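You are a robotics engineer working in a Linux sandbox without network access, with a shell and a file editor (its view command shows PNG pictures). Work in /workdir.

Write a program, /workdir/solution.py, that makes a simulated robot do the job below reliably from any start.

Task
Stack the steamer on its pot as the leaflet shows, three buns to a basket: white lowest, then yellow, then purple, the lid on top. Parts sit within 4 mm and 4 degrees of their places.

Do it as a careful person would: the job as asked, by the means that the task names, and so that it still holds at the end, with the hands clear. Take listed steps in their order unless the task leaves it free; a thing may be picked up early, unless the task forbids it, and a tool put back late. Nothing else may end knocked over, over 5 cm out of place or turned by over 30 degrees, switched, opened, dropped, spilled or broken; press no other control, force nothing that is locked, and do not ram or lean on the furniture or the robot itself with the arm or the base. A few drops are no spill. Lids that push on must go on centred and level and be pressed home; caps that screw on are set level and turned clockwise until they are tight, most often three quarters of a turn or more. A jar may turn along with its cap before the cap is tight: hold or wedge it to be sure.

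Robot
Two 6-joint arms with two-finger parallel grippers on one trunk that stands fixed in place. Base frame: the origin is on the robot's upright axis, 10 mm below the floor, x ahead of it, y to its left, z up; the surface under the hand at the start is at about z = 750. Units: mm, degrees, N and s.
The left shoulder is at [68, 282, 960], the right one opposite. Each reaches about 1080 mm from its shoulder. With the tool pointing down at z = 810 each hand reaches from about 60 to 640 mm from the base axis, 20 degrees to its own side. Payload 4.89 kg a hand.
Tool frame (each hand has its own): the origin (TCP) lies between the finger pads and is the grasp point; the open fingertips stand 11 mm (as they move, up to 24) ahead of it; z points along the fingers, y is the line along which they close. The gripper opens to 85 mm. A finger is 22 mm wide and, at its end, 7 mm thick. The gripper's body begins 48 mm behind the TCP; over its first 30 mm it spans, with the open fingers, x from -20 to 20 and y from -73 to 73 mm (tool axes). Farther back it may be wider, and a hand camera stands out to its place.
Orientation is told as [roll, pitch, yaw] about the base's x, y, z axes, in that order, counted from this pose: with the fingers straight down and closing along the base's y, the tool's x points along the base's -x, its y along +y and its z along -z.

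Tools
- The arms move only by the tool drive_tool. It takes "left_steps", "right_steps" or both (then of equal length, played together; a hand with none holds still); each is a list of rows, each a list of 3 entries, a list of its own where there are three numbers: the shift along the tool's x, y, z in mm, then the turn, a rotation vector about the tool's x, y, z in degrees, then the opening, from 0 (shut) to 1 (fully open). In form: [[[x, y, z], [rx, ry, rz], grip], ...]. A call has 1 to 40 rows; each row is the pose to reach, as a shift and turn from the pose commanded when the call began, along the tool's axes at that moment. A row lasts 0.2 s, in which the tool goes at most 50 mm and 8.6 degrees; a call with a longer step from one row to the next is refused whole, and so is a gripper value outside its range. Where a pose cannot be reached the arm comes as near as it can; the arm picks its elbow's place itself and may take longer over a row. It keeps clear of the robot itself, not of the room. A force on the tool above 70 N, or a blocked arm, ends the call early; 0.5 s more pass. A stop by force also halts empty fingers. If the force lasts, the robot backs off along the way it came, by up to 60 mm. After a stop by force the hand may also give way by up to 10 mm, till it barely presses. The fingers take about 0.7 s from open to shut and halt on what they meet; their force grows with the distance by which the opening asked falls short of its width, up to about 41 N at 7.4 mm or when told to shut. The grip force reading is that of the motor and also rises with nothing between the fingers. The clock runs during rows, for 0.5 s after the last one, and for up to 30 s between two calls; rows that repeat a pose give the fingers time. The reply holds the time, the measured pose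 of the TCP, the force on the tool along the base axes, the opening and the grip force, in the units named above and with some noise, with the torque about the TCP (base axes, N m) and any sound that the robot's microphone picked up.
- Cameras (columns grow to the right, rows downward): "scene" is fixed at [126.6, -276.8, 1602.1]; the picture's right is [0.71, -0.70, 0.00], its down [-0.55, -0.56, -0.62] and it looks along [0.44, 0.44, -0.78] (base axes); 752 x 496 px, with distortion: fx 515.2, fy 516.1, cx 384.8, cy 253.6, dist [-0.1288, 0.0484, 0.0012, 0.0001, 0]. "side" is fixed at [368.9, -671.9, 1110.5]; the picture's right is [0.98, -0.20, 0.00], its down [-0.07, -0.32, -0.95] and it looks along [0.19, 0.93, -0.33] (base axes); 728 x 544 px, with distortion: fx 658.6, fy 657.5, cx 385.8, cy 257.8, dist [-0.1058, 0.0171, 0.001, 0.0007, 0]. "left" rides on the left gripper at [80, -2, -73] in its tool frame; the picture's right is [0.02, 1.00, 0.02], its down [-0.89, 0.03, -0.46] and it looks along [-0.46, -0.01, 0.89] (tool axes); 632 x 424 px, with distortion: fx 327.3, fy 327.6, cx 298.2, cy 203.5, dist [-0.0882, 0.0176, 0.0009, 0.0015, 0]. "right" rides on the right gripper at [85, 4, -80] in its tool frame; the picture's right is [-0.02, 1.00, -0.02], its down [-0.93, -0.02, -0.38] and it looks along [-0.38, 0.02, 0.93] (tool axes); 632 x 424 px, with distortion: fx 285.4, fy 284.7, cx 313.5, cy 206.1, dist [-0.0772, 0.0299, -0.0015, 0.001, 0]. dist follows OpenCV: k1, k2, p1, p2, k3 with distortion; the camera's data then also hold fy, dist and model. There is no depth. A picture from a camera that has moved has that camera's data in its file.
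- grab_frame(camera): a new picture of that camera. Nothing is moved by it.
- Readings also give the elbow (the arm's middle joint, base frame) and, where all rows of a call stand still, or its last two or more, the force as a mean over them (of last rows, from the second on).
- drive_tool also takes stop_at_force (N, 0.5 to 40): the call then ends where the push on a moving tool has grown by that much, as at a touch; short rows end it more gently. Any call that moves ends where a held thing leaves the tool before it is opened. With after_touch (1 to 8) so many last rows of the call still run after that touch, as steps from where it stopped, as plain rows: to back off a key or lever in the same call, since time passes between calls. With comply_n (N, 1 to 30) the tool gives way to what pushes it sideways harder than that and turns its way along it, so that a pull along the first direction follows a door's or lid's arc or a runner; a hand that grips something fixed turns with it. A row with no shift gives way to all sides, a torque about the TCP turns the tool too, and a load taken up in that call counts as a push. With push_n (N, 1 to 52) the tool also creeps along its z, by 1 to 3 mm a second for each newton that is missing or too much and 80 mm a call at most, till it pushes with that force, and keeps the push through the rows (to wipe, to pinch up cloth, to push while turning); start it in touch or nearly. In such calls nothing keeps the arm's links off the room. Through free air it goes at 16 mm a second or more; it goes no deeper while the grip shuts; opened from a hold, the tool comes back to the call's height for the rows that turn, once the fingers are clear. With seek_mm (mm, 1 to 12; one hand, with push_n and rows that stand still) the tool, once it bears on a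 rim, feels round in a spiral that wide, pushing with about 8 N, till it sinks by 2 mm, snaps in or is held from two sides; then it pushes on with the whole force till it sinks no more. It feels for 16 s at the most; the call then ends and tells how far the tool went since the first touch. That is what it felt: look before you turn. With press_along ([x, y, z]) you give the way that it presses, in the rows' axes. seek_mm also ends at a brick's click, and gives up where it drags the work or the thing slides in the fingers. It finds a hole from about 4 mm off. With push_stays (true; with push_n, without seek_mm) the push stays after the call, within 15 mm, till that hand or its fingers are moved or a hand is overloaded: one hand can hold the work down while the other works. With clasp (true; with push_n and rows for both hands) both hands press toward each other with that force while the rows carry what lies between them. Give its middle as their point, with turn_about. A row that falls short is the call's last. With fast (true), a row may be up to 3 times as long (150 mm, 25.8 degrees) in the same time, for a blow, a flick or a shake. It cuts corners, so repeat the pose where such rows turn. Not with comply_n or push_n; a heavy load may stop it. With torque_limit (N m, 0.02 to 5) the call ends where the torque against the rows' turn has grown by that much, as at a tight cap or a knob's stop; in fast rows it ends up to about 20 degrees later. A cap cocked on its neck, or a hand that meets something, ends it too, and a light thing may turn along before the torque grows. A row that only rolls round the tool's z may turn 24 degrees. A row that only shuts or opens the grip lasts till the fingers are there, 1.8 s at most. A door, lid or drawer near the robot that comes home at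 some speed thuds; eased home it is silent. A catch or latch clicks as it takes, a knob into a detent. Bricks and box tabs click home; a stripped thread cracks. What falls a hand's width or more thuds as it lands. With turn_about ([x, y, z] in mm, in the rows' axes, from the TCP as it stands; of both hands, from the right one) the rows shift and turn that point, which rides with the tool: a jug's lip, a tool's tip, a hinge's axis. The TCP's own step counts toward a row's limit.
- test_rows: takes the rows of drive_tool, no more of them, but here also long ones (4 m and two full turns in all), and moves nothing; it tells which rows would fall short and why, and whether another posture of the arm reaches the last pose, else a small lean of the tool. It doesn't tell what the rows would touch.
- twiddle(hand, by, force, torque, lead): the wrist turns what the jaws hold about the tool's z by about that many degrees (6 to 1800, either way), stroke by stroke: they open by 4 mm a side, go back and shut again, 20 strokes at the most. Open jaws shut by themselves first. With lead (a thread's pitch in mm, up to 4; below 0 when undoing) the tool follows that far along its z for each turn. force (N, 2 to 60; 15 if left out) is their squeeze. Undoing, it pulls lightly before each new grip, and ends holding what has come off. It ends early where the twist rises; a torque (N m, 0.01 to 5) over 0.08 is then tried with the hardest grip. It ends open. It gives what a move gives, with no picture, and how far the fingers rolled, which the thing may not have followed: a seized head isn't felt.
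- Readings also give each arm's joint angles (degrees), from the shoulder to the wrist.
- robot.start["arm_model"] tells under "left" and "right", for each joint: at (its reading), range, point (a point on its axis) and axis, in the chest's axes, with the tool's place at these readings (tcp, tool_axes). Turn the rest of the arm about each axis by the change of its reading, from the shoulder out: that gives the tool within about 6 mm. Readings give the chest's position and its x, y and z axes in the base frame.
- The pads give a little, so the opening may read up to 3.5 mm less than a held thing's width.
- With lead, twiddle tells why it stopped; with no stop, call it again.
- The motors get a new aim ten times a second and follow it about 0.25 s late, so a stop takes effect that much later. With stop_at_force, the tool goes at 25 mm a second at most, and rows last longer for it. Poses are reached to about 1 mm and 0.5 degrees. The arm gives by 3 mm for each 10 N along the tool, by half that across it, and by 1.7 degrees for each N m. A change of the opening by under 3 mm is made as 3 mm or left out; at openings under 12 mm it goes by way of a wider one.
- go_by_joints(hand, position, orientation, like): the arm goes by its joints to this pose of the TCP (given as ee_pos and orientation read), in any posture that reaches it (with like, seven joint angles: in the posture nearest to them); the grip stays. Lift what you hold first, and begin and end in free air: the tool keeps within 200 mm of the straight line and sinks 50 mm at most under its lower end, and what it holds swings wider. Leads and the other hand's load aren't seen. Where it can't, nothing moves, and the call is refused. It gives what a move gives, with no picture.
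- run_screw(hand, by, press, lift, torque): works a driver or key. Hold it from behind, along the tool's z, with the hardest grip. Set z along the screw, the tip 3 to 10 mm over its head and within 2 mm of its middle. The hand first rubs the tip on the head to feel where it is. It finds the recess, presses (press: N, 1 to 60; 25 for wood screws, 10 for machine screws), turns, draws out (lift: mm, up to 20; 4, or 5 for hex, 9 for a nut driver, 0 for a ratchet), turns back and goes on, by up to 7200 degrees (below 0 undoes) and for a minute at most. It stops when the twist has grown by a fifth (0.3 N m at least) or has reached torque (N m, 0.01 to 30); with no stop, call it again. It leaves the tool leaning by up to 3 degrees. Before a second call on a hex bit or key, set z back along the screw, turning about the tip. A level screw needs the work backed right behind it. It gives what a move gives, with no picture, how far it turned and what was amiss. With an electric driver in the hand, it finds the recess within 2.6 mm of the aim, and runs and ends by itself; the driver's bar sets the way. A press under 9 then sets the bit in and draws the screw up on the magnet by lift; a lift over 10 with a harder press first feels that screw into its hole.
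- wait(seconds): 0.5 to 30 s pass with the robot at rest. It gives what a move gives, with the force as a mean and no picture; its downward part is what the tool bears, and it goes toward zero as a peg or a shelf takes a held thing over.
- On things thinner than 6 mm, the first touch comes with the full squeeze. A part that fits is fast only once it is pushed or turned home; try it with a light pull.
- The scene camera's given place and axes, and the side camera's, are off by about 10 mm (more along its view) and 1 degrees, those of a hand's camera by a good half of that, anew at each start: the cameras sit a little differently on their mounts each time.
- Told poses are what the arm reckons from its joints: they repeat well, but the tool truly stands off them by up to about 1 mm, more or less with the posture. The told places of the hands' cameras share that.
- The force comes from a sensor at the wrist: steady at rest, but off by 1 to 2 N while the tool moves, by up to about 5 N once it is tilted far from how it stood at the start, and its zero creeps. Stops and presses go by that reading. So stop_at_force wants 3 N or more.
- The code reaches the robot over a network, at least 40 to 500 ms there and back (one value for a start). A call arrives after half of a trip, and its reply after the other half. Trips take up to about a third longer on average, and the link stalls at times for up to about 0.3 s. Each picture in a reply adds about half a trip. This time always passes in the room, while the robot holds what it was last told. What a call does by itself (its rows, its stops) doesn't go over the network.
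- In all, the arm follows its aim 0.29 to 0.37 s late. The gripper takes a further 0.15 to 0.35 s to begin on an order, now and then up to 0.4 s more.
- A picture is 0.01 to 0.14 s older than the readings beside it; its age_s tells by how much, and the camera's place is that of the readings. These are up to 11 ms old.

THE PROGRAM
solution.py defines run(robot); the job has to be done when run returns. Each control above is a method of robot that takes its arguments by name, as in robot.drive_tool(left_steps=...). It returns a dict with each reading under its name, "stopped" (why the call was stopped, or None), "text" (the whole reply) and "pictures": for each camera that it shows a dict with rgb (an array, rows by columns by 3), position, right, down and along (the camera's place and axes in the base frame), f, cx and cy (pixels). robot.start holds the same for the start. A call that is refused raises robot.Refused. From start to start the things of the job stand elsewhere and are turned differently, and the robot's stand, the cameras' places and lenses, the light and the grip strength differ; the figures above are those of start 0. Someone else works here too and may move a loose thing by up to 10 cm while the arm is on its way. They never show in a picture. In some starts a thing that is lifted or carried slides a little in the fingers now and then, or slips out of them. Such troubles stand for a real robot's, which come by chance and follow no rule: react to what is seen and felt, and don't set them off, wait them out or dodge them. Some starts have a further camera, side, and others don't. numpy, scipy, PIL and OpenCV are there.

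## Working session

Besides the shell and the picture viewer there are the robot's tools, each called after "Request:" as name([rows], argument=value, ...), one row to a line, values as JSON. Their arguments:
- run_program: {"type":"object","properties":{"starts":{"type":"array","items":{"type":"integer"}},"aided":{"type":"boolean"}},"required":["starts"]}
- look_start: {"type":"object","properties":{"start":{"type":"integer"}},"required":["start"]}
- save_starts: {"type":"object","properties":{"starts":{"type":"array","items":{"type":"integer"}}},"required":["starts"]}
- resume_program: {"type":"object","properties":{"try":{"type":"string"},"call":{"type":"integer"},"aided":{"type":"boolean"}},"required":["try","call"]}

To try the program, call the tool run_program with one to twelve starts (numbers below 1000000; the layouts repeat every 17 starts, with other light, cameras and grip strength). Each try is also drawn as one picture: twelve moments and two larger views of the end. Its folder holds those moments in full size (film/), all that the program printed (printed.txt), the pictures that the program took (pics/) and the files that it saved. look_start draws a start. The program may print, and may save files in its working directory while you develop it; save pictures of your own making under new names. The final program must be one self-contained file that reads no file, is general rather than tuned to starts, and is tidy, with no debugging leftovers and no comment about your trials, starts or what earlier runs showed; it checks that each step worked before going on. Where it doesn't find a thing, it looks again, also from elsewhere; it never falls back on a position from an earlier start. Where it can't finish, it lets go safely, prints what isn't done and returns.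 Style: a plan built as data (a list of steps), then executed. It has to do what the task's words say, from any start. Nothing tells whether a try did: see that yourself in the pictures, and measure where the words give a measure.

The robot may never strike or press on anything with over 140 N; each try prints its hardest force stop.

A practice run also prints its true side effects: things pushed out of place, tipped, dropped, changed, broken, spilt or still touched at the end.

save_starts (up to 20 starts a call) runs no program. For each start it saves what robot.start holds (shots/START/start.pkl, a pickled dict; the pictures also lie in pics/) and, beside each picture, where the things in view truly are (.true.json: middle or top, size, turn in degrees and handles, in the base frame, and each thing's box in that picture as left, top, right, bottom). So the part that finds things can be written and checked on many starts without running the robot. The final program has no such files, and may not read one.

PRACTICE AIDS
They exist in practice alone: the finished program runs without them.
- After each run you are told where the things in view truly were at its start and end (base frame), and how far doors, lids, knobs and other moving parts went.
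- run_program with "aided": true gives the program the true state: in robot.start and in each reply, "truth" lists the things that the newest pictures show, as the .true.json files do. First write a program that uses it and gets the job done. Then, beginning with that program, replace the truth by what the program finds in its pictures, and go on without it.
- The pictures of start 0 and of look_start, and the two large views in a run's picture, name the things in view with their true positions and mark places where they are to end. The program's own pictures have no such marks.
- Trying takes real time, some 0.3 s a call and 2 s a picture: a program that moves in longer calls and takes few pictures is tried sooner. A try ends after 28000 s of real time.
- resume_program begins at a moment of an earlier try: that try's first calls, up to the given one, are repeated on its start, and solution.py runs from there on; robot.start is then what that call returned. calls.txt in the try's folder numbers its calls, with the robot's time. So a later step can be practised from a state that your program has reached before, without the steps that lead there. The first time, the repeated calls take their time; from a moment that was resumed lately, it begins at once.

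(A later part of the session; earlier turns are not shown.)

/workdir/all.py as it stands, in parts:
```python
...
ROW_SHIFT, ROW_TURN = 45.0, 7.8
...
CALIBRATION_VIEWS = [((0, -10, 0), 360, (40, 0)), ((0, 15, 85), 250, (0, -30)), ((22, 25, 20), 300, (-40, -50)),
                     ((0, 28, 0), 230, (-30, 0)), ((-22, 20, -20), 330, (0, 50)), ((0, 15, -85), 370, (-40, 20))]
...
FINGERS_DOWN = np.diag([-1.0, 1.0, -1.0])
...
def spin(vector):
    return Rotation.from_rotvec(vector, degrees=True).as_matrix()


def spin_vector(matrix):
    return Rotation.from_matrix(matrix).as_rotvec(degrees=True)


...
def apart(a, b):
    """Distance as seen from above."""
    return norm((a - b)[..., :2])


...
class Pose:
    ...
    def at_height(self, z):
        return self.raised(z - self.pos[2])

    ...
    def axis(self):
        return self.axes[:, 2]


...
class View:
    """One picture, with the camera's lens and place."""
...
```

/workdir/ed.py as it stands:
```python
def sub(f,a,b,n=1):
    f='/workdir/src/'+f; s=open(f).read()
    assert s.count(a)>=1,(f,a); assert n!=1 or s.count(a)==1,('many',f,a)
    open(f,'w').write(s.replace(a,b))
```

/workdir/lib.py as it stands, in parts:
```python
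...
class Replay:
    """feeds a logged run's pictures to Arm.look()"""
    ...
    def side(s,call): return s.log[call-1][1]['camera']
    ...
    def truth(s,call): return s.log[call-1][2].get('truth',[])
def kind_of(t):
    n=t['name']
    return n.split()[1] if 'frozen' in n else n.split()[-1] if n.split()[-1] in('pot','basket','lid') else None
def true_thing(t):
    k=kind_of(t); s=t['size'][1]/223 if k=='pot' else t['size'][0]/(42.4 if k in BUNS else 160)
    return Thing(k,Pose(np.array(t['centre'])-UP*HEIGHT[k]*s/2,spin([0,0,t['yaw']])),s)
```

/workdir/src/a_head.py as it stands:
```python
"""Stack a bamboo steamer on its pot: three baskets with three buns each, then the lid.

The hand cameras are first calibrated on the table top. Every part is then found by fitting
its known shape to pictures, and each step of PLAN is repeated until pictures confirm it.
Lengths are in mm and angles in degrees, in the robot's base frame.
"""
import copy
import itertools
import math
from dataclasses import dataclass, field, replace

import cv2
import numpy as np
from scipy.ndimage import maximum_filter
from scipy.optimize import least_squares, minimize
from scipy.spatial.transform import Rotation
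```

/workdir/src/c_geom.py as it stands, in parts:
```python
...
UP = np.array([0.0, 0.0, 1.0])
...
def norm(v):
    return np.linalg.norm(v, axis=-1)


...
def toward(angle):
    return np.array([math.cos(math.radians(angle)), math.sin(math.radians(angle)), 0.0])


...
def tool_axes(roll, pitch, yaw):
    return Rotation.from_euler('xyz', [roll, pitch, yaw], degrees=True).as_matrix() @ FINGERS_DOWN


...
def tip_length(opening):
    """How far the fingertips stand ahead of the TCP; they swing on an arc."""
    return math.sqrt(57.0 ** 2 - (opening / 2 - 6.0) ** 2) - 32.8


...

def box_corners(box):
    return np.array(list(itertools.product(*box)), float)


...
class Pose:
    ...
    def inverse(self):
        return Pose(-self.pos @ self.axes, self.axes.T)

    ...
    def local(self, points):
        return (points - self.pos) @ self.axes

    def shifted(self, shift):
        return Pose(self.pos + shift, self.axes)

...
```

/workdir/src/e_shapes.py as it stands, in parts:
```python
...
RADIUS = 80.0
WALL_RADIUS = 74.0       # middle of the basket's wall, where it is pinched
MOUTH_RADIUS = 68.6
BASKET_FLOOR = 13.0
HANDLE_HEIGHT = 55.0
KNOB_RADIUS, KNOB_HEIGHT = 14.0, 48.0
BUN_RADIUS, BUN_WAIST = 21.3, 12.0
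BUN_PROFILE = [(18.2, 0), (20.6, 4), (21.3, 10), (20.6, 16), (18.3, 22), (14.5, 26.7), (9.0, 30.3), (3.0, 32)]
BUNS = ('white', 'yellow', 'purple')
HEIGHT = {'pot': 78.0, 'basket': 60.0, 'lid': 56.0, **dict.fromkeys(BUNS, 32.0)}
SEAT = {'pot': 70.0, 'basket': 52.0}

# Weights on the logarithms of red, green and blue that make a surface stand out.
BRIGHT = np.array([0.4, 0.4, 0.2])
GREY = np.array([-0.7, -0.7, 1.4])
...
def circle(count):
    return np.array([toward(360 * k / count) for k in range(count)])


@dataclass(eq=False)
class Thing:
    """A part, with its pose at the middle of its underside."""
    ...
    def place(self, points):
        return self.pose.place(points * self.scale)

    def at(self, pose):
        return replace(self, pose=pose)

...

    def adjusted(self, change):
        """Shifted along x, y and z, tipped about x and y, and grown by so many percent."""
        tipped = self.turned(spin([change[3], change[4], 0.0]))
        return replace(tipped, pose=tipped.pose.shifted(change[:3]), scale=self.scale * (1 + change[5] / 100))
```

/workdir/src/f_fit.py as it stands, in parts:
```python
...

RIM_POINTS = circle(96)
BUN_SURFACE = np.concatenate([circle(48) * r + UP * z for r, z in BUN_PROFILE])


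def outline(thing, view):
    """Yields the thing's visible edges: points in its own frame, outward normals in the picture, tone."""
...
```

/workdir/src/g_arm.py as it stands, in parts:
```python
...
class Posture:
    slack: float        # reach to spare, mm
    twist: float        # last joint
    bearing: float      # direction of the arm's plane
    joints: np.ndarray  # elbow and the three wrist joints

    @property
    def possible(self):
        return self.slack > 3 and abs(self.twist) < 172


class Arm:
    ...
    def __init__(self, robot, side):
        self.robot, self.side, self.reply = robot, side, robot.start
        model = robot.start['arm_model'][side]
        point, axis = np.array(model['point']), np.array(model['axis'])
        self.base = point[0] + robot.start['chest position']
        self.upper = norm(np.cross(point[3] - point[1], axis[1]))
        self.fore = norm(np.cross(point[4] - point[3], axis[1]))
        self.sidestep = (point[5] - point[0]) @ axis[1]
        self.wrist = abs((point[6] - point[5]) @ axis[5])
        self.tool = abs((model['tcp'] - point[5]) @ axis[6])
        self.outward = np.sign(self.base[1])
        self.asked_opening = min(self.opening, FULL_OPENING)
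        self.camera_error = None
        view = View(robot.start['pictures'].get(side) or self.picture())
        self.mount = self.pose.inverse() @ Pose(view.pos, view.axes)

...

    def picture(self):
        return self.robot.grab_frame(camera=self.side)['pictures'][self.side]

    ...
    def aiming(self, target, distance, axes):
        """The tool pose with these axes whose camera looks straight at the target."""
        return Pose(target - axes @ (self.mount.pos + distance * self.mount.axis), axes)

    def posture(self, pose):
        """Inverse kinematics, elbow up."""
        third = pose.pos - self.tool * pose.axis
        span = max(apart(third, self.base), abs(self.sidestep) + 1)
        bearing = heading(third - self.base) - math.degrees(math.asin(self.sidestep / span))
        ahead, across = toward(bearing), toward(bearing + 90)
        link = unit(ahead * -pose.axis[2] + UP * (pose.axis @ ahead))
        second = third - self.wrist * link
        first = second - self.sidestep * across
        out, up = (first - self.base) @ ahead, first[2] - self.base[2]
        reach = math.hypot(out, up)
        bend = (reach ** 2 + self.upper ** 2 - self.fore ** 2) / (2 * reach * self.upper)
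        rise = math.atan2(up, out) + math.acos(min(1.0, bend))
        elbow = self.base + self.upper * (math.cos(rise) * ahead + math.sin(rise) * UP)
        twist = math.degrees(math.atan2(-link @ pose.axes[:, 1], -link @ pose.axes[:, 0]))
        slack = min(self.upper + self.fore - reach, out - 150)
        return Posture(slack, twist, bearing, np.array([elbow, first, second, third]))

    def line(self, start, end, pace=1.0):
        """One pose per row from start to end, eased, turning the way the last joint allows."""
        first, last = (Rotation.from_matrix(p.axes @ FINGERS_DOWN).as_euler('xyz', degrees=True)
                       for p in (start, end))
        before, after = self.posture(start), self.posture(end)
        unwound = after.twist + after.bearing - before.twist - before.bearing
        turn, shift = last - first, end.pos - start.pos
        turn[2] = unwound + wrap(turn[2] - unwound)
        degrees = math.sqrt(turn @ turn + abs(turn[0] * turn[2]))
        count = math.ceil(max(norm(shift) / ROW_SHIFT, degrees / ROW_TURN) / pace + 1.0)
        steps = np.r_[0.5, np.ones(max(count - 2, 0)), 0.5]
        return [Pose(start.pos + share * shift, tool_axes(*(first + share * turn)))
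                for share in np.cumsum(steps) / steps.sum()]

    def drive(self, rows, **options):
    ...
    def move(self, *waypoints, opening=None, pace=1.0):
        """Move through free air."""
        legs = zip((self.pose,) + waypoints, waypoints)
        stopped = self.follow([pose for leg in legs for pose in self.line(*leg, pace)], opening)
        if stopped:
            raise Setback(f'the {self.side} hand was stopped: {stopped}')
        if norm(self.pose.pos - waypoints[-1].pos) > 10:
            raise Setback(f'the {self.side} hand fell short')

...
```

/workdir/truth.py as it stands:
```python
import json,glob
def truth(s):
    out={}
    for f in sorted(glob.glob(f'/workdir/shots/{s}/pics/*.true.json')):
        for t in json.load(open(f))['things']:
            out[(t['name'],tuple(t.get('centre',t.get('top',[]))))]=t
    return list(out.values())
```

View /workdir/v/m.png

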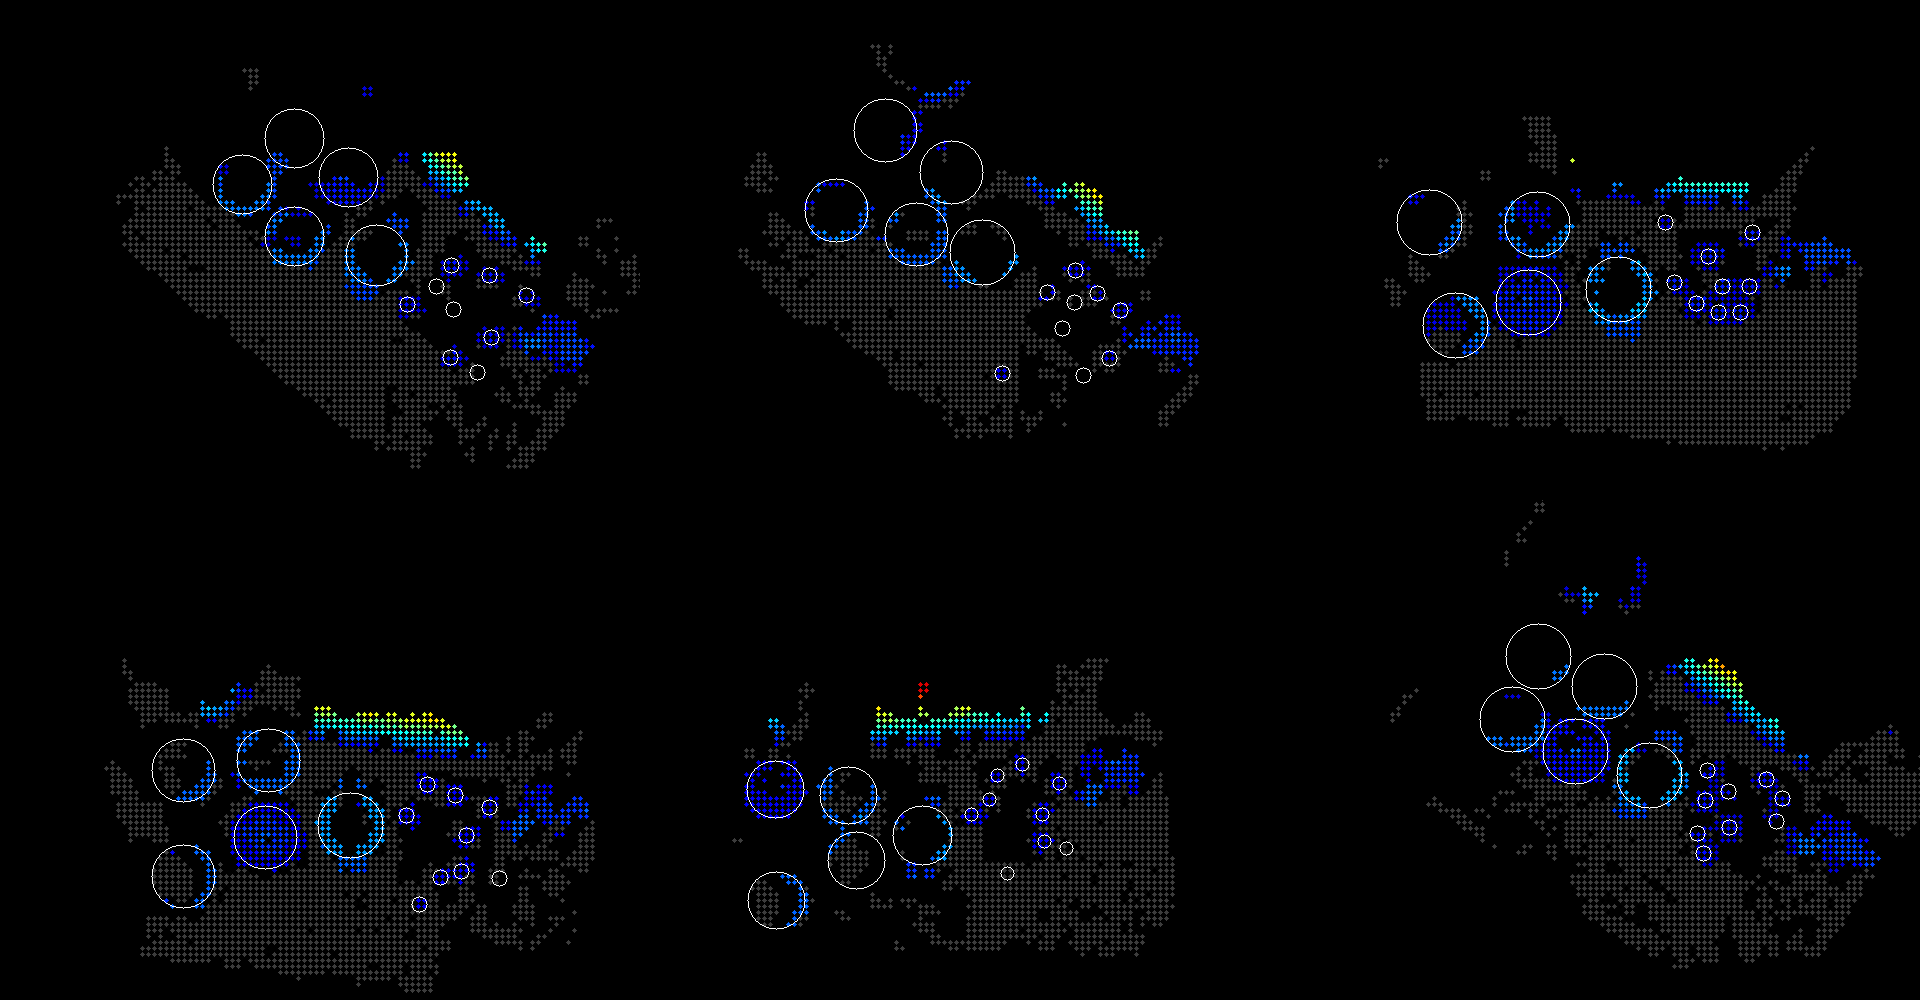

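```bash
cd /workdir && python3 - <<'E'
from ed import sub
sub('g_arm.py','''    joints: np.ndarray  # elbow and the three wrist joints

    @property
    def possible(self):
        return self.slack > 3 and abs(self.twist) < 172
''','''    joints: np.ndarray  # elbow and the three wrist joints
    exposure: float     # how far the arm stands out beside or behind the shoulder, where no camera looks
    possible: bool
''')
sub('g_arm.py','''        slack = min(self.upper + self.fore - reach, out - 150)
        return Posture(slack, twist, bearing, np.array([elbow, first, second, third]))
''','''        slack = self.upper + self.fore - reach
        outside = [self.outward * (elbow - self.base)[1], self.outward * (first - self.base)[1],
                   (self.base - elbow)[0]]
        return Posture(slack, twist, bearing, np.array([elbow, first, second, third]),
                       exposure=np.maximum(outside, 0) @ [1.0, 0.3, 0.2],
                       possible=slack > 3 and out > 150 and abs(twist) < 168)

    def within_reach(self, pose):
        """The pose, drawn in towards the shoulder if the arm is too short for it."""
        for _ in range(8):
            posture = self.posture(pose)
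            if posture.slack > 3:
                break
            pose = pose.shifted(toward(posture.bearing) * (posture.slack - 4))
        return pose

    def spheres(self, pose, opening):
        """Middles and radii of spheres that stand for the hand and forearm."""
        hand = hand_spheres(opening)
        elbow, first, second, third = self.posture(pose).joints
        middles = [pose.place(hand[:, :3]), pose.place(self.mount.pos - 12 * self.mount.axis),
                   np.linspace(elbow, first, 6), (first + second) / 2, second, third]
        return np.vstack(middles), np.r_[hand[:, 3], 30.0, np.full(9, 62.0)]
''')
sub('g_arm.py','''        count = math.ceil(max(norm(shift) / ROW_SHIFT, degrees / ROW_TURN) / pace + 1.0)
        steps = np.r_[0.5, np.ones(max(count - 2, 0)), 0.5]
        return [Pose(start.pos + share * shift, tool_axes(*(first + share * turn)))
                for share in np.cumsum(steps) / steps.sum()]
''','''        for count in itertools.count(int(max(norm(shift) / ROW_SHIFT, degrees / ROW_TURN) / pace)):
            steps = np.r_[0.0, 0.5, np.ones(count), 0.5]
            poses = [self.within_reach(Pose(start.pos + share * shift, tool_axes(*(first + share * turn))))
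                     for share in np.cumsum(steps) / steps.sum()]
            if norm(np.diff([pose.pos for pose in poses], axis=0)).max() <= ROW_SHIFT:
                return poses[1:]
''')
sub('g_arm.py','''        if norm(self.pose.pos - waypoints[-1].pos) > 10:''','''        if norm(self.pose.pos - self.within_reach(waypoints[-1]).pos) > 12:''')
sub('g_arm.py','''        self.camera_error = None
        view''','''        self.camera_error = None
        self.held = None  # the thing in the fingers, posed in the tool's frame
        view''')
sub('g_arm.py','''    def picture(self):''','''    def load(self, pose=None):
        """The held thing in the base frame, now or with the tool at this pose."""
        return self.held.at((pose or self.pose) @ self.held.pose)

    def hold(self, thing):
        self.held = thing.at(self.pose.inverse() @ thing.pose)

    def picture(self):''')
sub('c_geom.py','''def box_corners(box):''','''@functools.lru_cache
def hand_spheres(opening):
    """Rows of x, y, z and radius in the tool frame: the corners of the fingers, then the body."""
    half, tip = opening / 2, tip_length(opening)
    corners = [(11, 0, 0), (11, 7.5, 0), (0, 7.5, 0), (11, 8, 10), (0, 8, 10), (11, 0, 18), (11, 13, 20),
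               (0, 13, 20), (11, 19, 30), (11, 0, 37), (13, 24, 38), (0, 24, 38), (13, 28, 44), (19.5, 2, 43),
               (19.5, 13, 43), (13.5, 31, 52), (0, 31, 52)]
    quarter = [(x, half + y, tip - back, 0) for x, y, back in corners]
    quarter += [(0, half + 12, tip - 75, 20), (0, 45, -80, 22), (0, 0, -100, 42), (18, 0, -135, 45), (0, 0, -190, 45)]
    return np.unique([(i * x, j * y, z, r) for x, y, z, r in quarter for i in (1, -1) for j in (1, -1)], axis=0)


def box_corners(box):''')
sub('a_head.py','import itertools\n','import functools\nimport itertools\n')
sub('a_head.py','from dataclasses','from collections import Counter\nfrom dataclasses')
sub('a_head.py','import least_squares, minimize\n','import least_squares\nfrom scipy.spatial import cKDTree\n')
sub('e_shapes.py','''
# Weights on the log''','''
# Each part as upright rings: inner radius, outer radius, top, and the ring's place along y.
RINGS = {'pot': [(-99, 82.4, 78, 0), (-99, 29, 60, 86), (-99, 29, 60, -86)],
         'basket': [(MOUTH_RADIUS, RADIUS, 60, 0)],
         'lid': [(-99, RADIUS, 22, 0), (-99, 55, 28, 0), (-99, KNOB_RADIUS, 55, 0)],
         **dict.fromkeys(BUNS, [(-99, BUN_RADIUS, 20, 0), (-99, 15, 31, 0)])}

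# Weights on the log''')
sub('e_shapes.py','''    def adjusted(self, change):''','''    def distances(self, points):
        """How far points are from the thing; below zero inside it."""
        inner, outer, top, offset = np.transpose(RINGS[self.kind])[..., None] * self.scale
        x, y, z = self.pose.local(points).T
        r = np.hypot(x, y - offset)
        beyond = np.array([np.maximum(inner - r, r - outer), z - top])
        return (np.hypot(*np.maximum(beyond, 0)) + np.minimum(beyond.max(0), 0)).min(0)

    def shell(self):
        """Points that span the thing."""
        if self.is_bun:
            return self.place(BUN_SURFACE[::6])
        rings = [(RADIUS, 0), (RADIUS / 2, 0), (RADIUS, RINGS[self.kind][0][2])]
        return self.place(np.concatenate([RIM_POINTS[::4] * r + UP * z for r, z in rings]))

    def adjusted(self, change):''')
s='''RIM_POINTS = circle(96)
BUN_SURFACE = np.concatenate([circle(48) * r + UP * z for r, z in BUN_PROFILE])


'''
sub('f_fit.py',s,'')
sub('e_shapes.py','@dataclass(eq=False)\nclass Thing',s+'@dataclass(eq=False)\nclass Thing')
E
cat > t12.py <<'E'
from lib import *
R=Replay('006_start19'); a=R.arms['left']; print(a.mount.pos,a.mount.axis)
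for c in ((520,80),(540,140),(560,200)):
    print(c)
    for rpy,d,off in CALIBRATION_VIEWS:
        p=a.aiming(np.array([c[0]+off[0],c[1]+off[1],745.]),d,tool_axes(*rpy)); q=a.posture(p); print(p.pos,q.joints[0],round(q.bearing),round(q.exposure),q.possible)
for x,pitch in((600,20),(700,-15)):
    for y,roll in ((130,0),(250,10),(370,22)):
        p=Pose(np.array([x,y,1080.]),tool_axes(roll,pitch,0)); q=a.posture(p); print(p.pos,p.axis,q.joints[0],round(q.bearing),round(q.exposure),q.possible)
import glob
for s in range(17):
    st=pickle.load(open(f'shots/{s}/start.pkl','rb')); print(s,st['left_ee_pos'],st['left_elbow'],st['right_ee_pos'])
E
python3 t12.py
```

```text
[ 83.     1.98 -74.4 ] [-0.36  0.03  0.93]
(520, 80)
[467.4   65.88 993.37] [  92.73  402.07 1383.34] -29 0 True
[533.27  82.19 899.97] [ 179.5   386.1  1366.42] -16 0 True
[561.37 -33.97 924.1 ] [ 337.43  262.62 1240.8 ] -30 0 True
[554.92  70.26 868.67] [ 296.25  339.26 1303.9 ] -19 0 True
[583.8  186.63 965.11] [ 235.55  408.83 1346.87] -4 0 True
[ 467.34   78.89 1019.17] [ 133.64  375.96 1376.22] -31 0 True
(540, 140)
[487.4  125.88 993.37] [  72.74  415.13 1384.77] -21 0 True
[553.27 142.19 899.97] [ 173.13  401.99 1369.25] -9 0 True
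[581.37  26.03 924.1 ] [ 333.61  292.56 1259.14] -25 0 True
[574.92 130.26 868.67] [ 295.59  363.13 1309.09] -14 0 True
[603.8  246.63 965.11] [ 241.56  425.58 1344.21] 2 10 True
[ 487.34  138.89 1019.17] [ 116.49  394.46 1380.43] -24 0 True
(560, 200)
[507.4  185.88 993.37] [  56.94  420.83 1384.97] -13 1 True
[573.27 202.19 899.97] [ 170.99  415.52 1370.21] -2 0 True
[601.37  86.03 924.1 ] [ 331.03  320.12 1271.7 ] -20 0 True
[594.92 190.26 868.67] [ 296.82  385.61 1311.2 ] -8 0 True
[623.8  306.63 965.11] [ 251.23  443.16 1338.83] 7 43 True
[ 507.34  198.89 1019.17] [ 102.31  406.73 1382.66] -18 0 True
[ 600.  130. 1080.] [-0.34  0.   -0.94] [ 242.17  375.58 1341.37] -14 0 True
[ 600.  250. 1080.] [-0.34  0.17 -0.93] [ 216.62  400.67 1354.6 ] -7 0 True
[ 600.  370. 1080.] [-0.32  0.37 -0.87] [ 194.22  418.62 1363.23] -1 0 True
[ 700.  130. 1080.] [ 0.26  0.   -0.97] [ 204.52  382.16 1357.85] -15 0 True
[ 700.  250. 1080.] [ 0.25  0.17 -0.95] [ 179.38  404.21 1367.57] -8 0 True
[ 700.  370. 1080.] [ 0.24  0.37 -0.9 ] [ 167.69  418.85 1371.11] -1 0 True
0 [597.8, 318.3, 1108.0] [101.2, 414.8, 1383.0] [578.0, -140.4, 1031.5]
1 [526.4, 299.5, 1051.6] [40.9, 411.9, 1385.2] [601.9, -133.8, 1034.0]
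2 [643.3, 270.2, 1035.1] [166.1, 409.9, 1372.0] [598.0, -324.8, 1074.9]
3 [465.4, 403.9, 1060.0] [-35.9, 383.0, 1372.0] [591.7, -96.5, 1058.5]
4 [503.6, 246.8, 1117.6] [24.9, 416.0, 1384.1] [500.2, -252.1, 1098.7]
5 [512.7, 403.6, 1027.7] [21.1, 402.1, 1382.9] [558.0, -55.2, 1019.6]
6 [543.5, 137.5, 1035.2] [120.9, 395.0, 1380.2] [557.6, -372.0, 1083.6]
7 [616.4, 370.1, 1091.5] [114.1, 421.1, 1382.1] [652.0, -299.7, 1057.3]
8 [587.4, 205.7, 1108.9] [120.0, 403.8, 1380.1] [553.7, -220.1, 1068.5]
9 [659.3, 266.9, 1078.5] [175.1, 409.0, 1369.0] [582.1, -294.8, 1097.1]
10 [570.6, 323.9, 1077.4] [76.0, 414.2, 1385.0] [537.1, -160.8, 1067.9]
11 [506.0, 419.2, 1050.1] [8.0, 396.1, 1381.0] [552.3, -96.8, 1085.8]
12 [627.6, 442.8, 992.4] [145.1, 437.0, 1376.0] [548.4, -116.6, 1085.8]
13 [688.8, 256.4, 1002.0] [218.9, 405.9, 1354.2] [527.3, -189.7, 1081.5]
14 [616.9, 371.6, 1080.8] [115.1, 422.0, 1381.0] [549.1, -113.2, 1087.6]
15 [633.4, 302.5, 1104.1] [138.9, 415.1, 1378.0] [667.0, -308.0, 1037.3]
16 [592.2, 197.3, 1086.5] [130.0, 401.1, 1379.0] [686.4, -333.7, 1060.6]
```

```bash
cd /workdir && cat > src/b_const.py <<'E'

@dataclass(frozen=True)
class Step:
    """Put a part of this kind on this tier; a bun goes to the slot at this angle."""
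    kind: str
    tier: int
    slot: float = 0.0

    def __str__(self):
        return f'{self.kind} bun in basket {self.tier}' if self.kind in BUNS else f'{self.kind} on tier {self.tier}'


BUNS = ('white', 'yellow', 'purple')

# As in the leaflet, all slats run along the pot's x axis, square to its handles, and the
# slots' angles are counted from that axis.
PLAN = [Step('basket', 1), Step('white', 1, 30), Step('white', 1, 150), Step('white', 1, 270),
        Step('basket', 2), Step('yellow', 2, 30), Step('yellow', 2, 150), Step('yellow', 2, 270),
        Step('basket', 3), Step('purple', 3, 30), Step('purple', 3, 150), Step('purple', 3, 270),
        Step('lid', 4)]
ATTEMPTS = 7

FULL_OPENING = 85.0
ROW_SHIFT, ROW_TURN = 45.0, 7.8
ROUGH_TABLE = 745.0
HEADROOM = 380.0  # the hands travel no higher than this over the table

# Views for calibration: roll, pitch and yaw of the tool, its distance, and its aim's offset.
CALIBRATION_VIEWS = [((0, -10, 0), 360, (40, 0)), ((0, 15, 85), 250, (0, -30)), ((22, 25, 20), 300, (-40, -50)),
                     ((0, 28, 0), 230, (-30, 0)), ((-22, 20, -20), 330, (0, 50)), ((0, 15, -85), 370, (-40, 20))]

# Views over the whole table, in rows: x, y, roll and pitch of the tool.
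SURVEY_VIEWS = {'right': [[(600, 0, 0, 20), (600, -120, 0, 20), (600, -240, -8, 20)],
                          [(680, -240, 0, -15), (680, -120, 0, -15), (680, 0, 0, -15)]],
                'left': [[(600, 370, 22, 20), (600, 250, 10, 20), (600, 130, 0, 20)],
                         [(760, 130, 0, -15), (760, 250, 8, -10), (760, 370, 20, -5)]]}

E
cat > src/h_space.py <<'E'

# ---------------------------------------------------------------- room to move

def crowding(gaps, wanted):
    """A cost that grows as gaps fall short of what is wanted, and steeply once they close."""
    return float(np.sum(np.maximum(wanted - gaps, 0) ** 2 + 60 * np.maximum(1.5 - gaps, 0)))


def sphere_gap(a, b):
    return (cdist(a[0], b[0]) - a[1][:, None] - b[1]).min()


class Obstacles:
    """What a hand has to keep clear of: parts, points of clutter, and the table."""

    def __init__(self, things, clutter, table):
        self.things, self.clutter, self.table = things, cKDTree(clutter), table

    def gaps(self, middles, radii):
        """The least gap between the spheres and each obstacle."""
        gaps = [(thing.distances(middles) - radii).min() for thing in self.things]
        gaps.append((self.clutter.query(middles, distance_upper_bound=120)[0] - radii - 10).min())
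        gaps.append((middles[:, 2] - radii)[radii > 0].min() - self.table - 8)
        return np.array(gaps)

    def route(self, arm, goal, opening):
        """Waypoints up, across and down to the goal, at the lowest height that is clear."""
        start, options = arm.pose, []
        lowest = max(start.pos[2], goal.pos[2])
        for z in np.arange(lowest, max(lowest + 1, self.table + HEADROOM), 25.0):
            corners = [arm.within_reach(pose.at_height(z)) for pose in (start, goal)]
            gap = min(self.gaps(*arm.spheres(pose, opening, arm.held)).min() for pose in arm.line(*corners))
            options.append((gap - 0.01 * z, corners))
            if gap > 25:
                break
        corners = max(options, key=lambda option: option[0])[1]
        return [c for c, end in zip(corners, (start, goal)) if norm(c.pos - end.pos) > 2] + [goal]


# ---------------------------------------------------------------- grasps

@dataclass(frozen=True)
class Handling:
    """How a kind of part is taken: where it is pinched, and how the hand may lean."""
    radius: float
    height: float
    width: float
    depth: float   # how far the fingertips pass the pinched place
    play: float    # extra opening on the way in
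    hover: float   # height from which it is approached
    leans: tuple


HANDLING = {'basket': Handling(WALL_RADIUS, 52.0, 11.5, 17.0, 24.0, 70.0, (0, 12, 24, 33, 42, 50)),
            'lid': Handling(0.0, KNOB_HEIGHT, 2 * KNOB_RADIUS, 10.0, 26.0, 55.0, (0, 15, 30, 40, 48, 55)),
            **dict.fromkeys(BUNS, Handling(0.0, BUN_WAIST, 2 * BUN_RADIUS, 7.0, 14.0, 75.0, (0, 10, 20, 30, 42)))}
RELEASE_PLAY = 7.0


@dataclass
class Grasp:
    arm: Arm
    pick: Pose
    place: Pose
    cost: float


def holds(thing):
    """Yields the leans and tool poses, in the thing's frame, that pinch it across its y axis."""
    handling = HANDLING[thing.kind]
    for lean in sorted({side * lean for lean in handling.leans for side in (1, -1)}, key=abs):
        axes = tool_axes(0, lean, 0)
        back = tip_length(handling.width * thing.scale) - handling.depth * (1 - abs(lean) / 200)
        for y in {handling.radius, -handling.radius}:
            yield lean, Pose(np.array([0, y, handling.height]) * thing.scale - back * axes[:, 2], axes)


def pose_cost(arm, pose, height, opening, obstacles):
    """How awkward it is to come down to a pose from that height."""
    posture = arm.posture(pose)
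    if not posture.possible:
        return math.inf
    above = arm.posture(pose.at_height(height))
    failures = sum(norm(pose.pos - bad.pos) < 40 and norm(spin_vector(pose.axes.T @ bad.axes)) < 25
                   for bad in arm.failures)
    return (crowding(obstacles.gaps(*arm.spheres(pose, opening)), 9.0) + 60 * failures
            + 2 * max(25 - posture.slack, 0) + max(15 - above.slack, 0)
            + 0.4 * above.exposure + 12 * (posture.twist / 170) ** 2)


def best_grasp(arm, thing, goal, obstacles):
    """The arm's least awkward way to take the thing and set it on the goal."""
    handling, best = HANDLING[thing.kind], Grasp(arm, None, None, math.inf)
    width, height = handling.width * thing.scale, goal.pos[2] + handling.height + handling.hover
    angles = np.arange(0, 360, 15)
    turns = [Pose(np.zeros(3), spin(UP * angle)) for angle in angles]
    crossed = (angles[:, None] - angles) % 180 != 0
    for lean, hold in holds(thing):
        if 0.7 * abs(lean) > best.cost:
            break
        picks, places = ([frame @ turn @ hold for turn in turns] for frame in (thing.pose, goal))
        costs = np.add.outer([pose_cost(arm, pose, height, width + handling.play, obstacles) for pose in picks],
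                             [pose_cost(arm, pose, height, width + RELEASE_PLAY, obstacles)
                              if arm.posture(pose.at_height(height)).slack > 12 else math.inf for pose in places])
        costs += 0.7 * abs(lean)
        if thing.kind == 'basket':
            costs[crossed] = math.inf
        i, j = np.unravel_index(costs.argmin(), costs.shape)
        if costs[i, j] < best.cost:
            best = Grasp(arm, picks[i], places[j], costs[i, j])
    return best

E
python3 - <<'E'
from ed import sub
sub('a_head.py','from scipy.spatial.transform','from scipy.spatial.distance import cdist\nfrom scipy.spatial.transform')
sub('g_arm.py','''    def spheres(self, pose, opening):
        """Middles and radii of spheres that stand for the hand and forearm."""
        hand = hand_spheres(opening)
''','''    def spheres(self, pose, opening=FULL_OPENING, held=None):
        """Middles and radii of spheres that stand for the hand, the forearm and a held thing."""
        hand, load = hand_spheres(opening), held.shell() if held else np.zeros((0, 3))
''')
sub('g_arm.py','''second, third]
        return np.vstack(middles), np.r_[hand[:, 3], 30.0, np.full(9, 62.0)]''','''second, third, pose.place(load)]
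        return np.vstack(middles), np.r_[hand[:, 3], 30.0, np.full(9, 62.0), np.zeros(len(load))]''')
sub('g_arm.py','''        view = View(robot.start''','''        self.failures = []  # poses at which a grasp went wrong
        view = View(robot.start''')
sub('e_shapes.py',"BUNS = ('white', 'yellow', 'purple')\n","")
sub('e_shapes.py',"HANDLE_HEIGHT = 55.0\n","HANDLE_HEIGHT = 55.0\nSLOT_RADIUS = 36.0       # of the circle on which the buns sit\n")
E
cat > t13.py <<'E'
from lib import *
R=Replay('006_start19')
def rp(p): return Rotation.from_matrix(p.axes@FINGERS_DOWN).as_euler('xyz',degrees=True)[1:].round()
for n in eval(sys.argv[1]):
    T=[true_thing(t) for t in truth(n) if kind_of(t)]; pot=[t for t in T if t.kind=='pot'][0]; s=pot.scale
    loose=[t for t in T if t is not pot]; stack=[pot]; out=[]; t0=time.time()
    for st in PLAN:
        p=UP*(70+52*(st.tier-1))+(toward(st.slot)*36+13*UP)*(st.kind in BUNS)
        goal=Pose(pot.place(p),pot.pose.axes@spin(UP*st.slot))
        th=min([t for t in loose if t.kind==st.kind],key=lambda t:apart(t.middle,pot.middle))
        ob=Obstacles(loose+stack,np.zeros((0,3)),pot.pose.pos[2])
        G=[best_grasp(a,th,goal,ob) for a in R.arms.values()]; g=min(G,key=lambda g:g.cost+30*((g.arm.side=='left')==th.is_bun))
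        if g.pick is None: out.append('NONE'); continue
        w=HANDLING[th.kind].width*s
        out.append(f"{st.kind[0]}{g.arm.side[0].upper()} c{g.cost:.0f} l{rp(g.pick)[0]:.0f} "+(f"g{ob.gaps(*g.arm.spheres(g.place,w+7)).min():.0f}" if th.is_bun else f"s{g.arm.posture(g.pick).slack:.0f} e{g.arm.posture(g.pick).exposure:.0f} g{ob.gaps(*g.arm.spheres(g.pick,w+24)).min():.0f}"))
        loose.remove(th); stack.append(th.at(goal))
    print(n,round(time.time()-t0),'|'.join(out))
E
python3 t13.py 'range(17)'
```

```text
0 4 bL c5 l0 s255 e9 g11|wR c29 l20 g6|wR c26 l-20 g6|wR c27 l20 g6|bL c19 l0 s455 e83 g11|yR c23 l30 g9|yR c23 l-20 g6|yR c24 l20 g6|bL c40 l0 s259 e123 g11|pR c24 l30 g9|pR c23 l-20 g6|pR c24 l20 g6|lL c8 l0 s425 e39 g12
1 4 bL c1 l0 s194 e0 g11|wR c24 l20 g7|wR c33 l20 g7|wR c22 l20 g7|bL c34 l0 s299 e102 g11|yR c23 l20 g7|yR c32 l20 g7|yR c21 l20 g7|bL c37 l0 s131 e99 g11|pR c41 l-20 g4|pR c31 l20 g7|pR c49 l10 g3|lL c10 l0 s340 e40 g12
2 3 bL c1 l0 s133 e0 g11|wL c29 l20 g6|wR c34 l-20 g5|wR c158 l10 g0|bL c56 l-42 s33 e0 g4|yL c35 l20 g6|yR c32 l-20 g5|yL c53 l10 g2|bL c22 l-24 s65 e11 g10|pL c30 l20 g6|pR c32 l-20 g5|pL c52 l10 g2|lL c28 l-40 s76 e0 g8
3 4 bL c25 l0 s240 e67 g11|wL c34 l20 g7|wR c29 l20 g7|wL c18 l20 g7|bL c12 l0 s451 e65 g11|yL c34 l20 g7|yR c28 l20 g7|yL c18 l20 g7|bL c60 l0 s259 e186 g11|pL c56 l30 g10|pR c46 l30 g6|pL c17 l20 g7|lL c39 l-15 s439 e182 g11
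4 3 bL c2 l0 s61 e0 g11|wL c21 l20 g8|wR c48 l30 g5|wL c18 l20 g8|bL c19 l-24 s64 e0 g10|yL c19 l20 g8|yR c46 l30 g5|yL c20 l20 g8|bL c42 l0 s81 e105 g11|pL c21 l20 g8|pR c45 l30 g5|pL c38 l10 g4|lL c78 l-55 s23 e52 g6
5 3 bL c5 l0 s409 e10 g10|wR c17 l20 g8|wR c25 l20 g8|wR c15 l20 g8|bL c12 l0 s179 e30 g11|yR c27 l20 g8|yR c25 l20 g8|yR c17 l20 g8|bL c18 l0 s459 e81 g11|pR c25 l20 g8|pR c25 l20 g8|pR c31 l10 g4|lL c61 l-30 s302 e143 g12
6 4 bL c1 l0 s142 e0 g11|wR c20 l20 g7|wR c36 l-10 g3|wR c18 l20 g7|bL c12 l0 s297 e34 g11|yR c18 l20 g7|yR c36 l-10 g3|yR c18 l20 g7|bL c9 l0 s111 e23 g11|pR c18 l20 g7|pR c37 l-10 g3|pR c17 l20 g7|lL c0 l0 s279 e0 g13
7 3 bL c1 l0 s399 e0 g11|wR c19 l20 g8|wR c23 l20 g8|wR c15 l20 g8|bL c0 l0 s152 e0 g11|yR c19 l20 g8|yR c23 l20 g8|yR c15 l20 g8|bL c19 l0 s406 e88 g11|pR c19 l20 g8|pR c23 l20 g8|pR c15 l20 g8|lL c40 l-48 s199 e11 g10
8 3 bL c0 l0 s288 e0 g11|wR c17 l20 g8|wR c31 l-10 g4|wR c16 l20 g8|bL c1 l0 s72 e0 g11|yR c17 l20 g8|yR c30 l-10 g4|yR c16 l20 g8|bL c24 l0 s316 e80 g11|pR c19 l20 g8|pR c30 l-10 g4|pR c16 l20 g8|lL c32 l-40 s144 e6 g10
9 4 bL c2 l0 s135 e0 g11|wR c52 l10 g3|wR c34 l-20 g5|wR c52 l10 g3|bL c24 l0 s77 e63 g11|yL c26 l20 g7|yR c32 l-20 g5|yR c148 l10 g0|bL c29 l0 s266 e87 g11|pR c335 l0 g-1|pR c32 l-20 g5|pL c24 l20 g7|lL c11 l-15 s96 e0 g10
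10 4 bL c1 l0 s130 e0 g11|wR c19 l20 g8|wR c26 l20 g8|wR c17 l20 g8|bL c17 l0 s453 e85 g11|yR c19 l20 g8|yR c26 l20 g8|yR c16 l20 g8|bL c40 l0 s242 e118 g11|pR c19 l20 g8|pR c26 l20 g8|pR c16 l20 g8|lL c7 l0 s369 e28 g13
11 4 bL c14 l0 s457 e55 g11|wL c45 l20 g6|wR c29 l-20 g6|wL c30 l20 g6|bL c27 l0 s272 e79 g11|yL c41 l20 g6|yR c25 l-20 g6|yL c25 l20 g6|bL c28 l0 s468 e148 g11|pL c38 l20 g6|pR c25 l-20 g6|pL c25 l20 g6|lL c73 l-30 s304 e181 g8
12 4 bL c4 l0 s437 e15 g11|wR c31 l-20 g6|wR c27 l-20 g6|wR c27 l20 g6|bL c14 l0 s226 e39 g11|yR c25 l30 g9|yR c24 l-20 g6|yR c25 l20 g6|bL c46 l0 s305 e154 g11|pR c26 l30 g9|pR c24 l-20 g6|pL c24 l20 g6|lL c27 l0 s441 e150 g12
13 4 bL c1 l0 s283 e0 g11|wR c18 l20 g8|wR c28 l20 g8|wR c17 l20 g8|bL c1 l0 s116 e0 g11|yR c18 l20 g8|yR c28 l20 g8|yR c17 l20 g8|bL c20 l0 s389 e77 g11|pR c39 l42 g12|pR c30 l20 g8|pR c17 l20 g8|lL c33 l-40 s170 e9 g9
14 4 bL c0 l0 s58 e0 g11|wR c20 l20 g8|wR c25 l20 g8|wR c32 l10 g4|bL c32 l0 s387 e116 g11|yR c55 l30 g4|yR c24 l20 g8|yR c154 l0 g0|bL c71 l0 s106 e182 g11|pR c59 l30 g4|pR c24 l20 g8|pR c518 l-20 g-4|lL c17 l0 s288 e58 g14
15 4 bL c3 l0 s43 e0 g11|wR c34 l10 g4|wR c31 l-10 g4|wR c17 l20 g8|bL c17 l0 s95 e41 g11|yR c33 l10 g4|yR c31 l-10 g4|yR c32 l10 g4|bL c30 l-33 s52 e0 g8|pL c21 l20 g8|pR c31 l-10 g4|pL c21 l20 g8|lL c0 l0 s145 e0 g14
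16 3 bL c0 l0 s314 e0 g10|wR c19 l20 g8|wR c24 l20 g8|wR c15 l20 g8|bL c0 l0 s70 e0 g10|yR c18 l20 g8|yR c24 l20 g8|yR c15 l20 g8|bL c12 l0 s260 e37 g11|pR c19 l20 g8|pR c24 l20 g8|pR c15 l20 g8|lL c22 l-30 s143 e0 g11
```

```bash
cd /workdir && sed -e "s/^        w=HANDLING.*/&\n        if g.cost>100: print(st,th.middle,goal.pos,[round(min(x.cost,9999)) for x in G])/" -e "s/^    print(n,round.*//" t13.py > t13b.py && python3 t13b.py '(2,9,14)'; python3 - <<'E'
from truth import truth
for t in truth(14):
    print(t['name'],t['centre'])
E
```

```text
white bun in basket 1 [ 711.   -315.    758.13] [779.54  72.67 819.42] [469, 158]
yellow bun in basket 2 [ 840.   -309.    754.13] [742.22 108.68 872.13] [9999, 148]
purple bun in basket 3 [890.   -92.   754.13] [774.81  58.5  922.03] [6675, 335]
yellow bun in basket 2 [ 869.   -182.    756.85] [690.15 149.47 875.01] [346, 154]
purple bun in basket 3 [894.    37.   748.85] [690.15 149.47 928.65] [3168, 518]
steamer pot [727.0, 154.0, 776.0]
bamboo steamer basket [636.0, 562.0, 775.0]
frozen white bun [733.0, -174.0, 761.0]
frozen white bun [808.0, -70.0, 761.0]
frozen white bun [670.0, -152.0, 761.0]
bamboo steamer basket [894.0, 627.0, 775.0]
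frozen yellow bun [669.0, -95.0, 761.0]
frozen yellow bun [734.0, -106.0, 761.0]
frozen yellow bun [869.0, -182.0, 761.0]
bamboo steamer basket [888.0, 356.0, 775.0]
frozen purple bun [745.0, 15.0, 761.0]
frozen purple bun [692.0, -41.0, 761.0]
frozen purple bun [894.0, 37.0, 753.0]
bamboo steamer lid [694.0, 380.0, 773.0]
green basket board [802.0, 458.0, 740.0]
green bun board [759.0, -89.0, 740.0]
```

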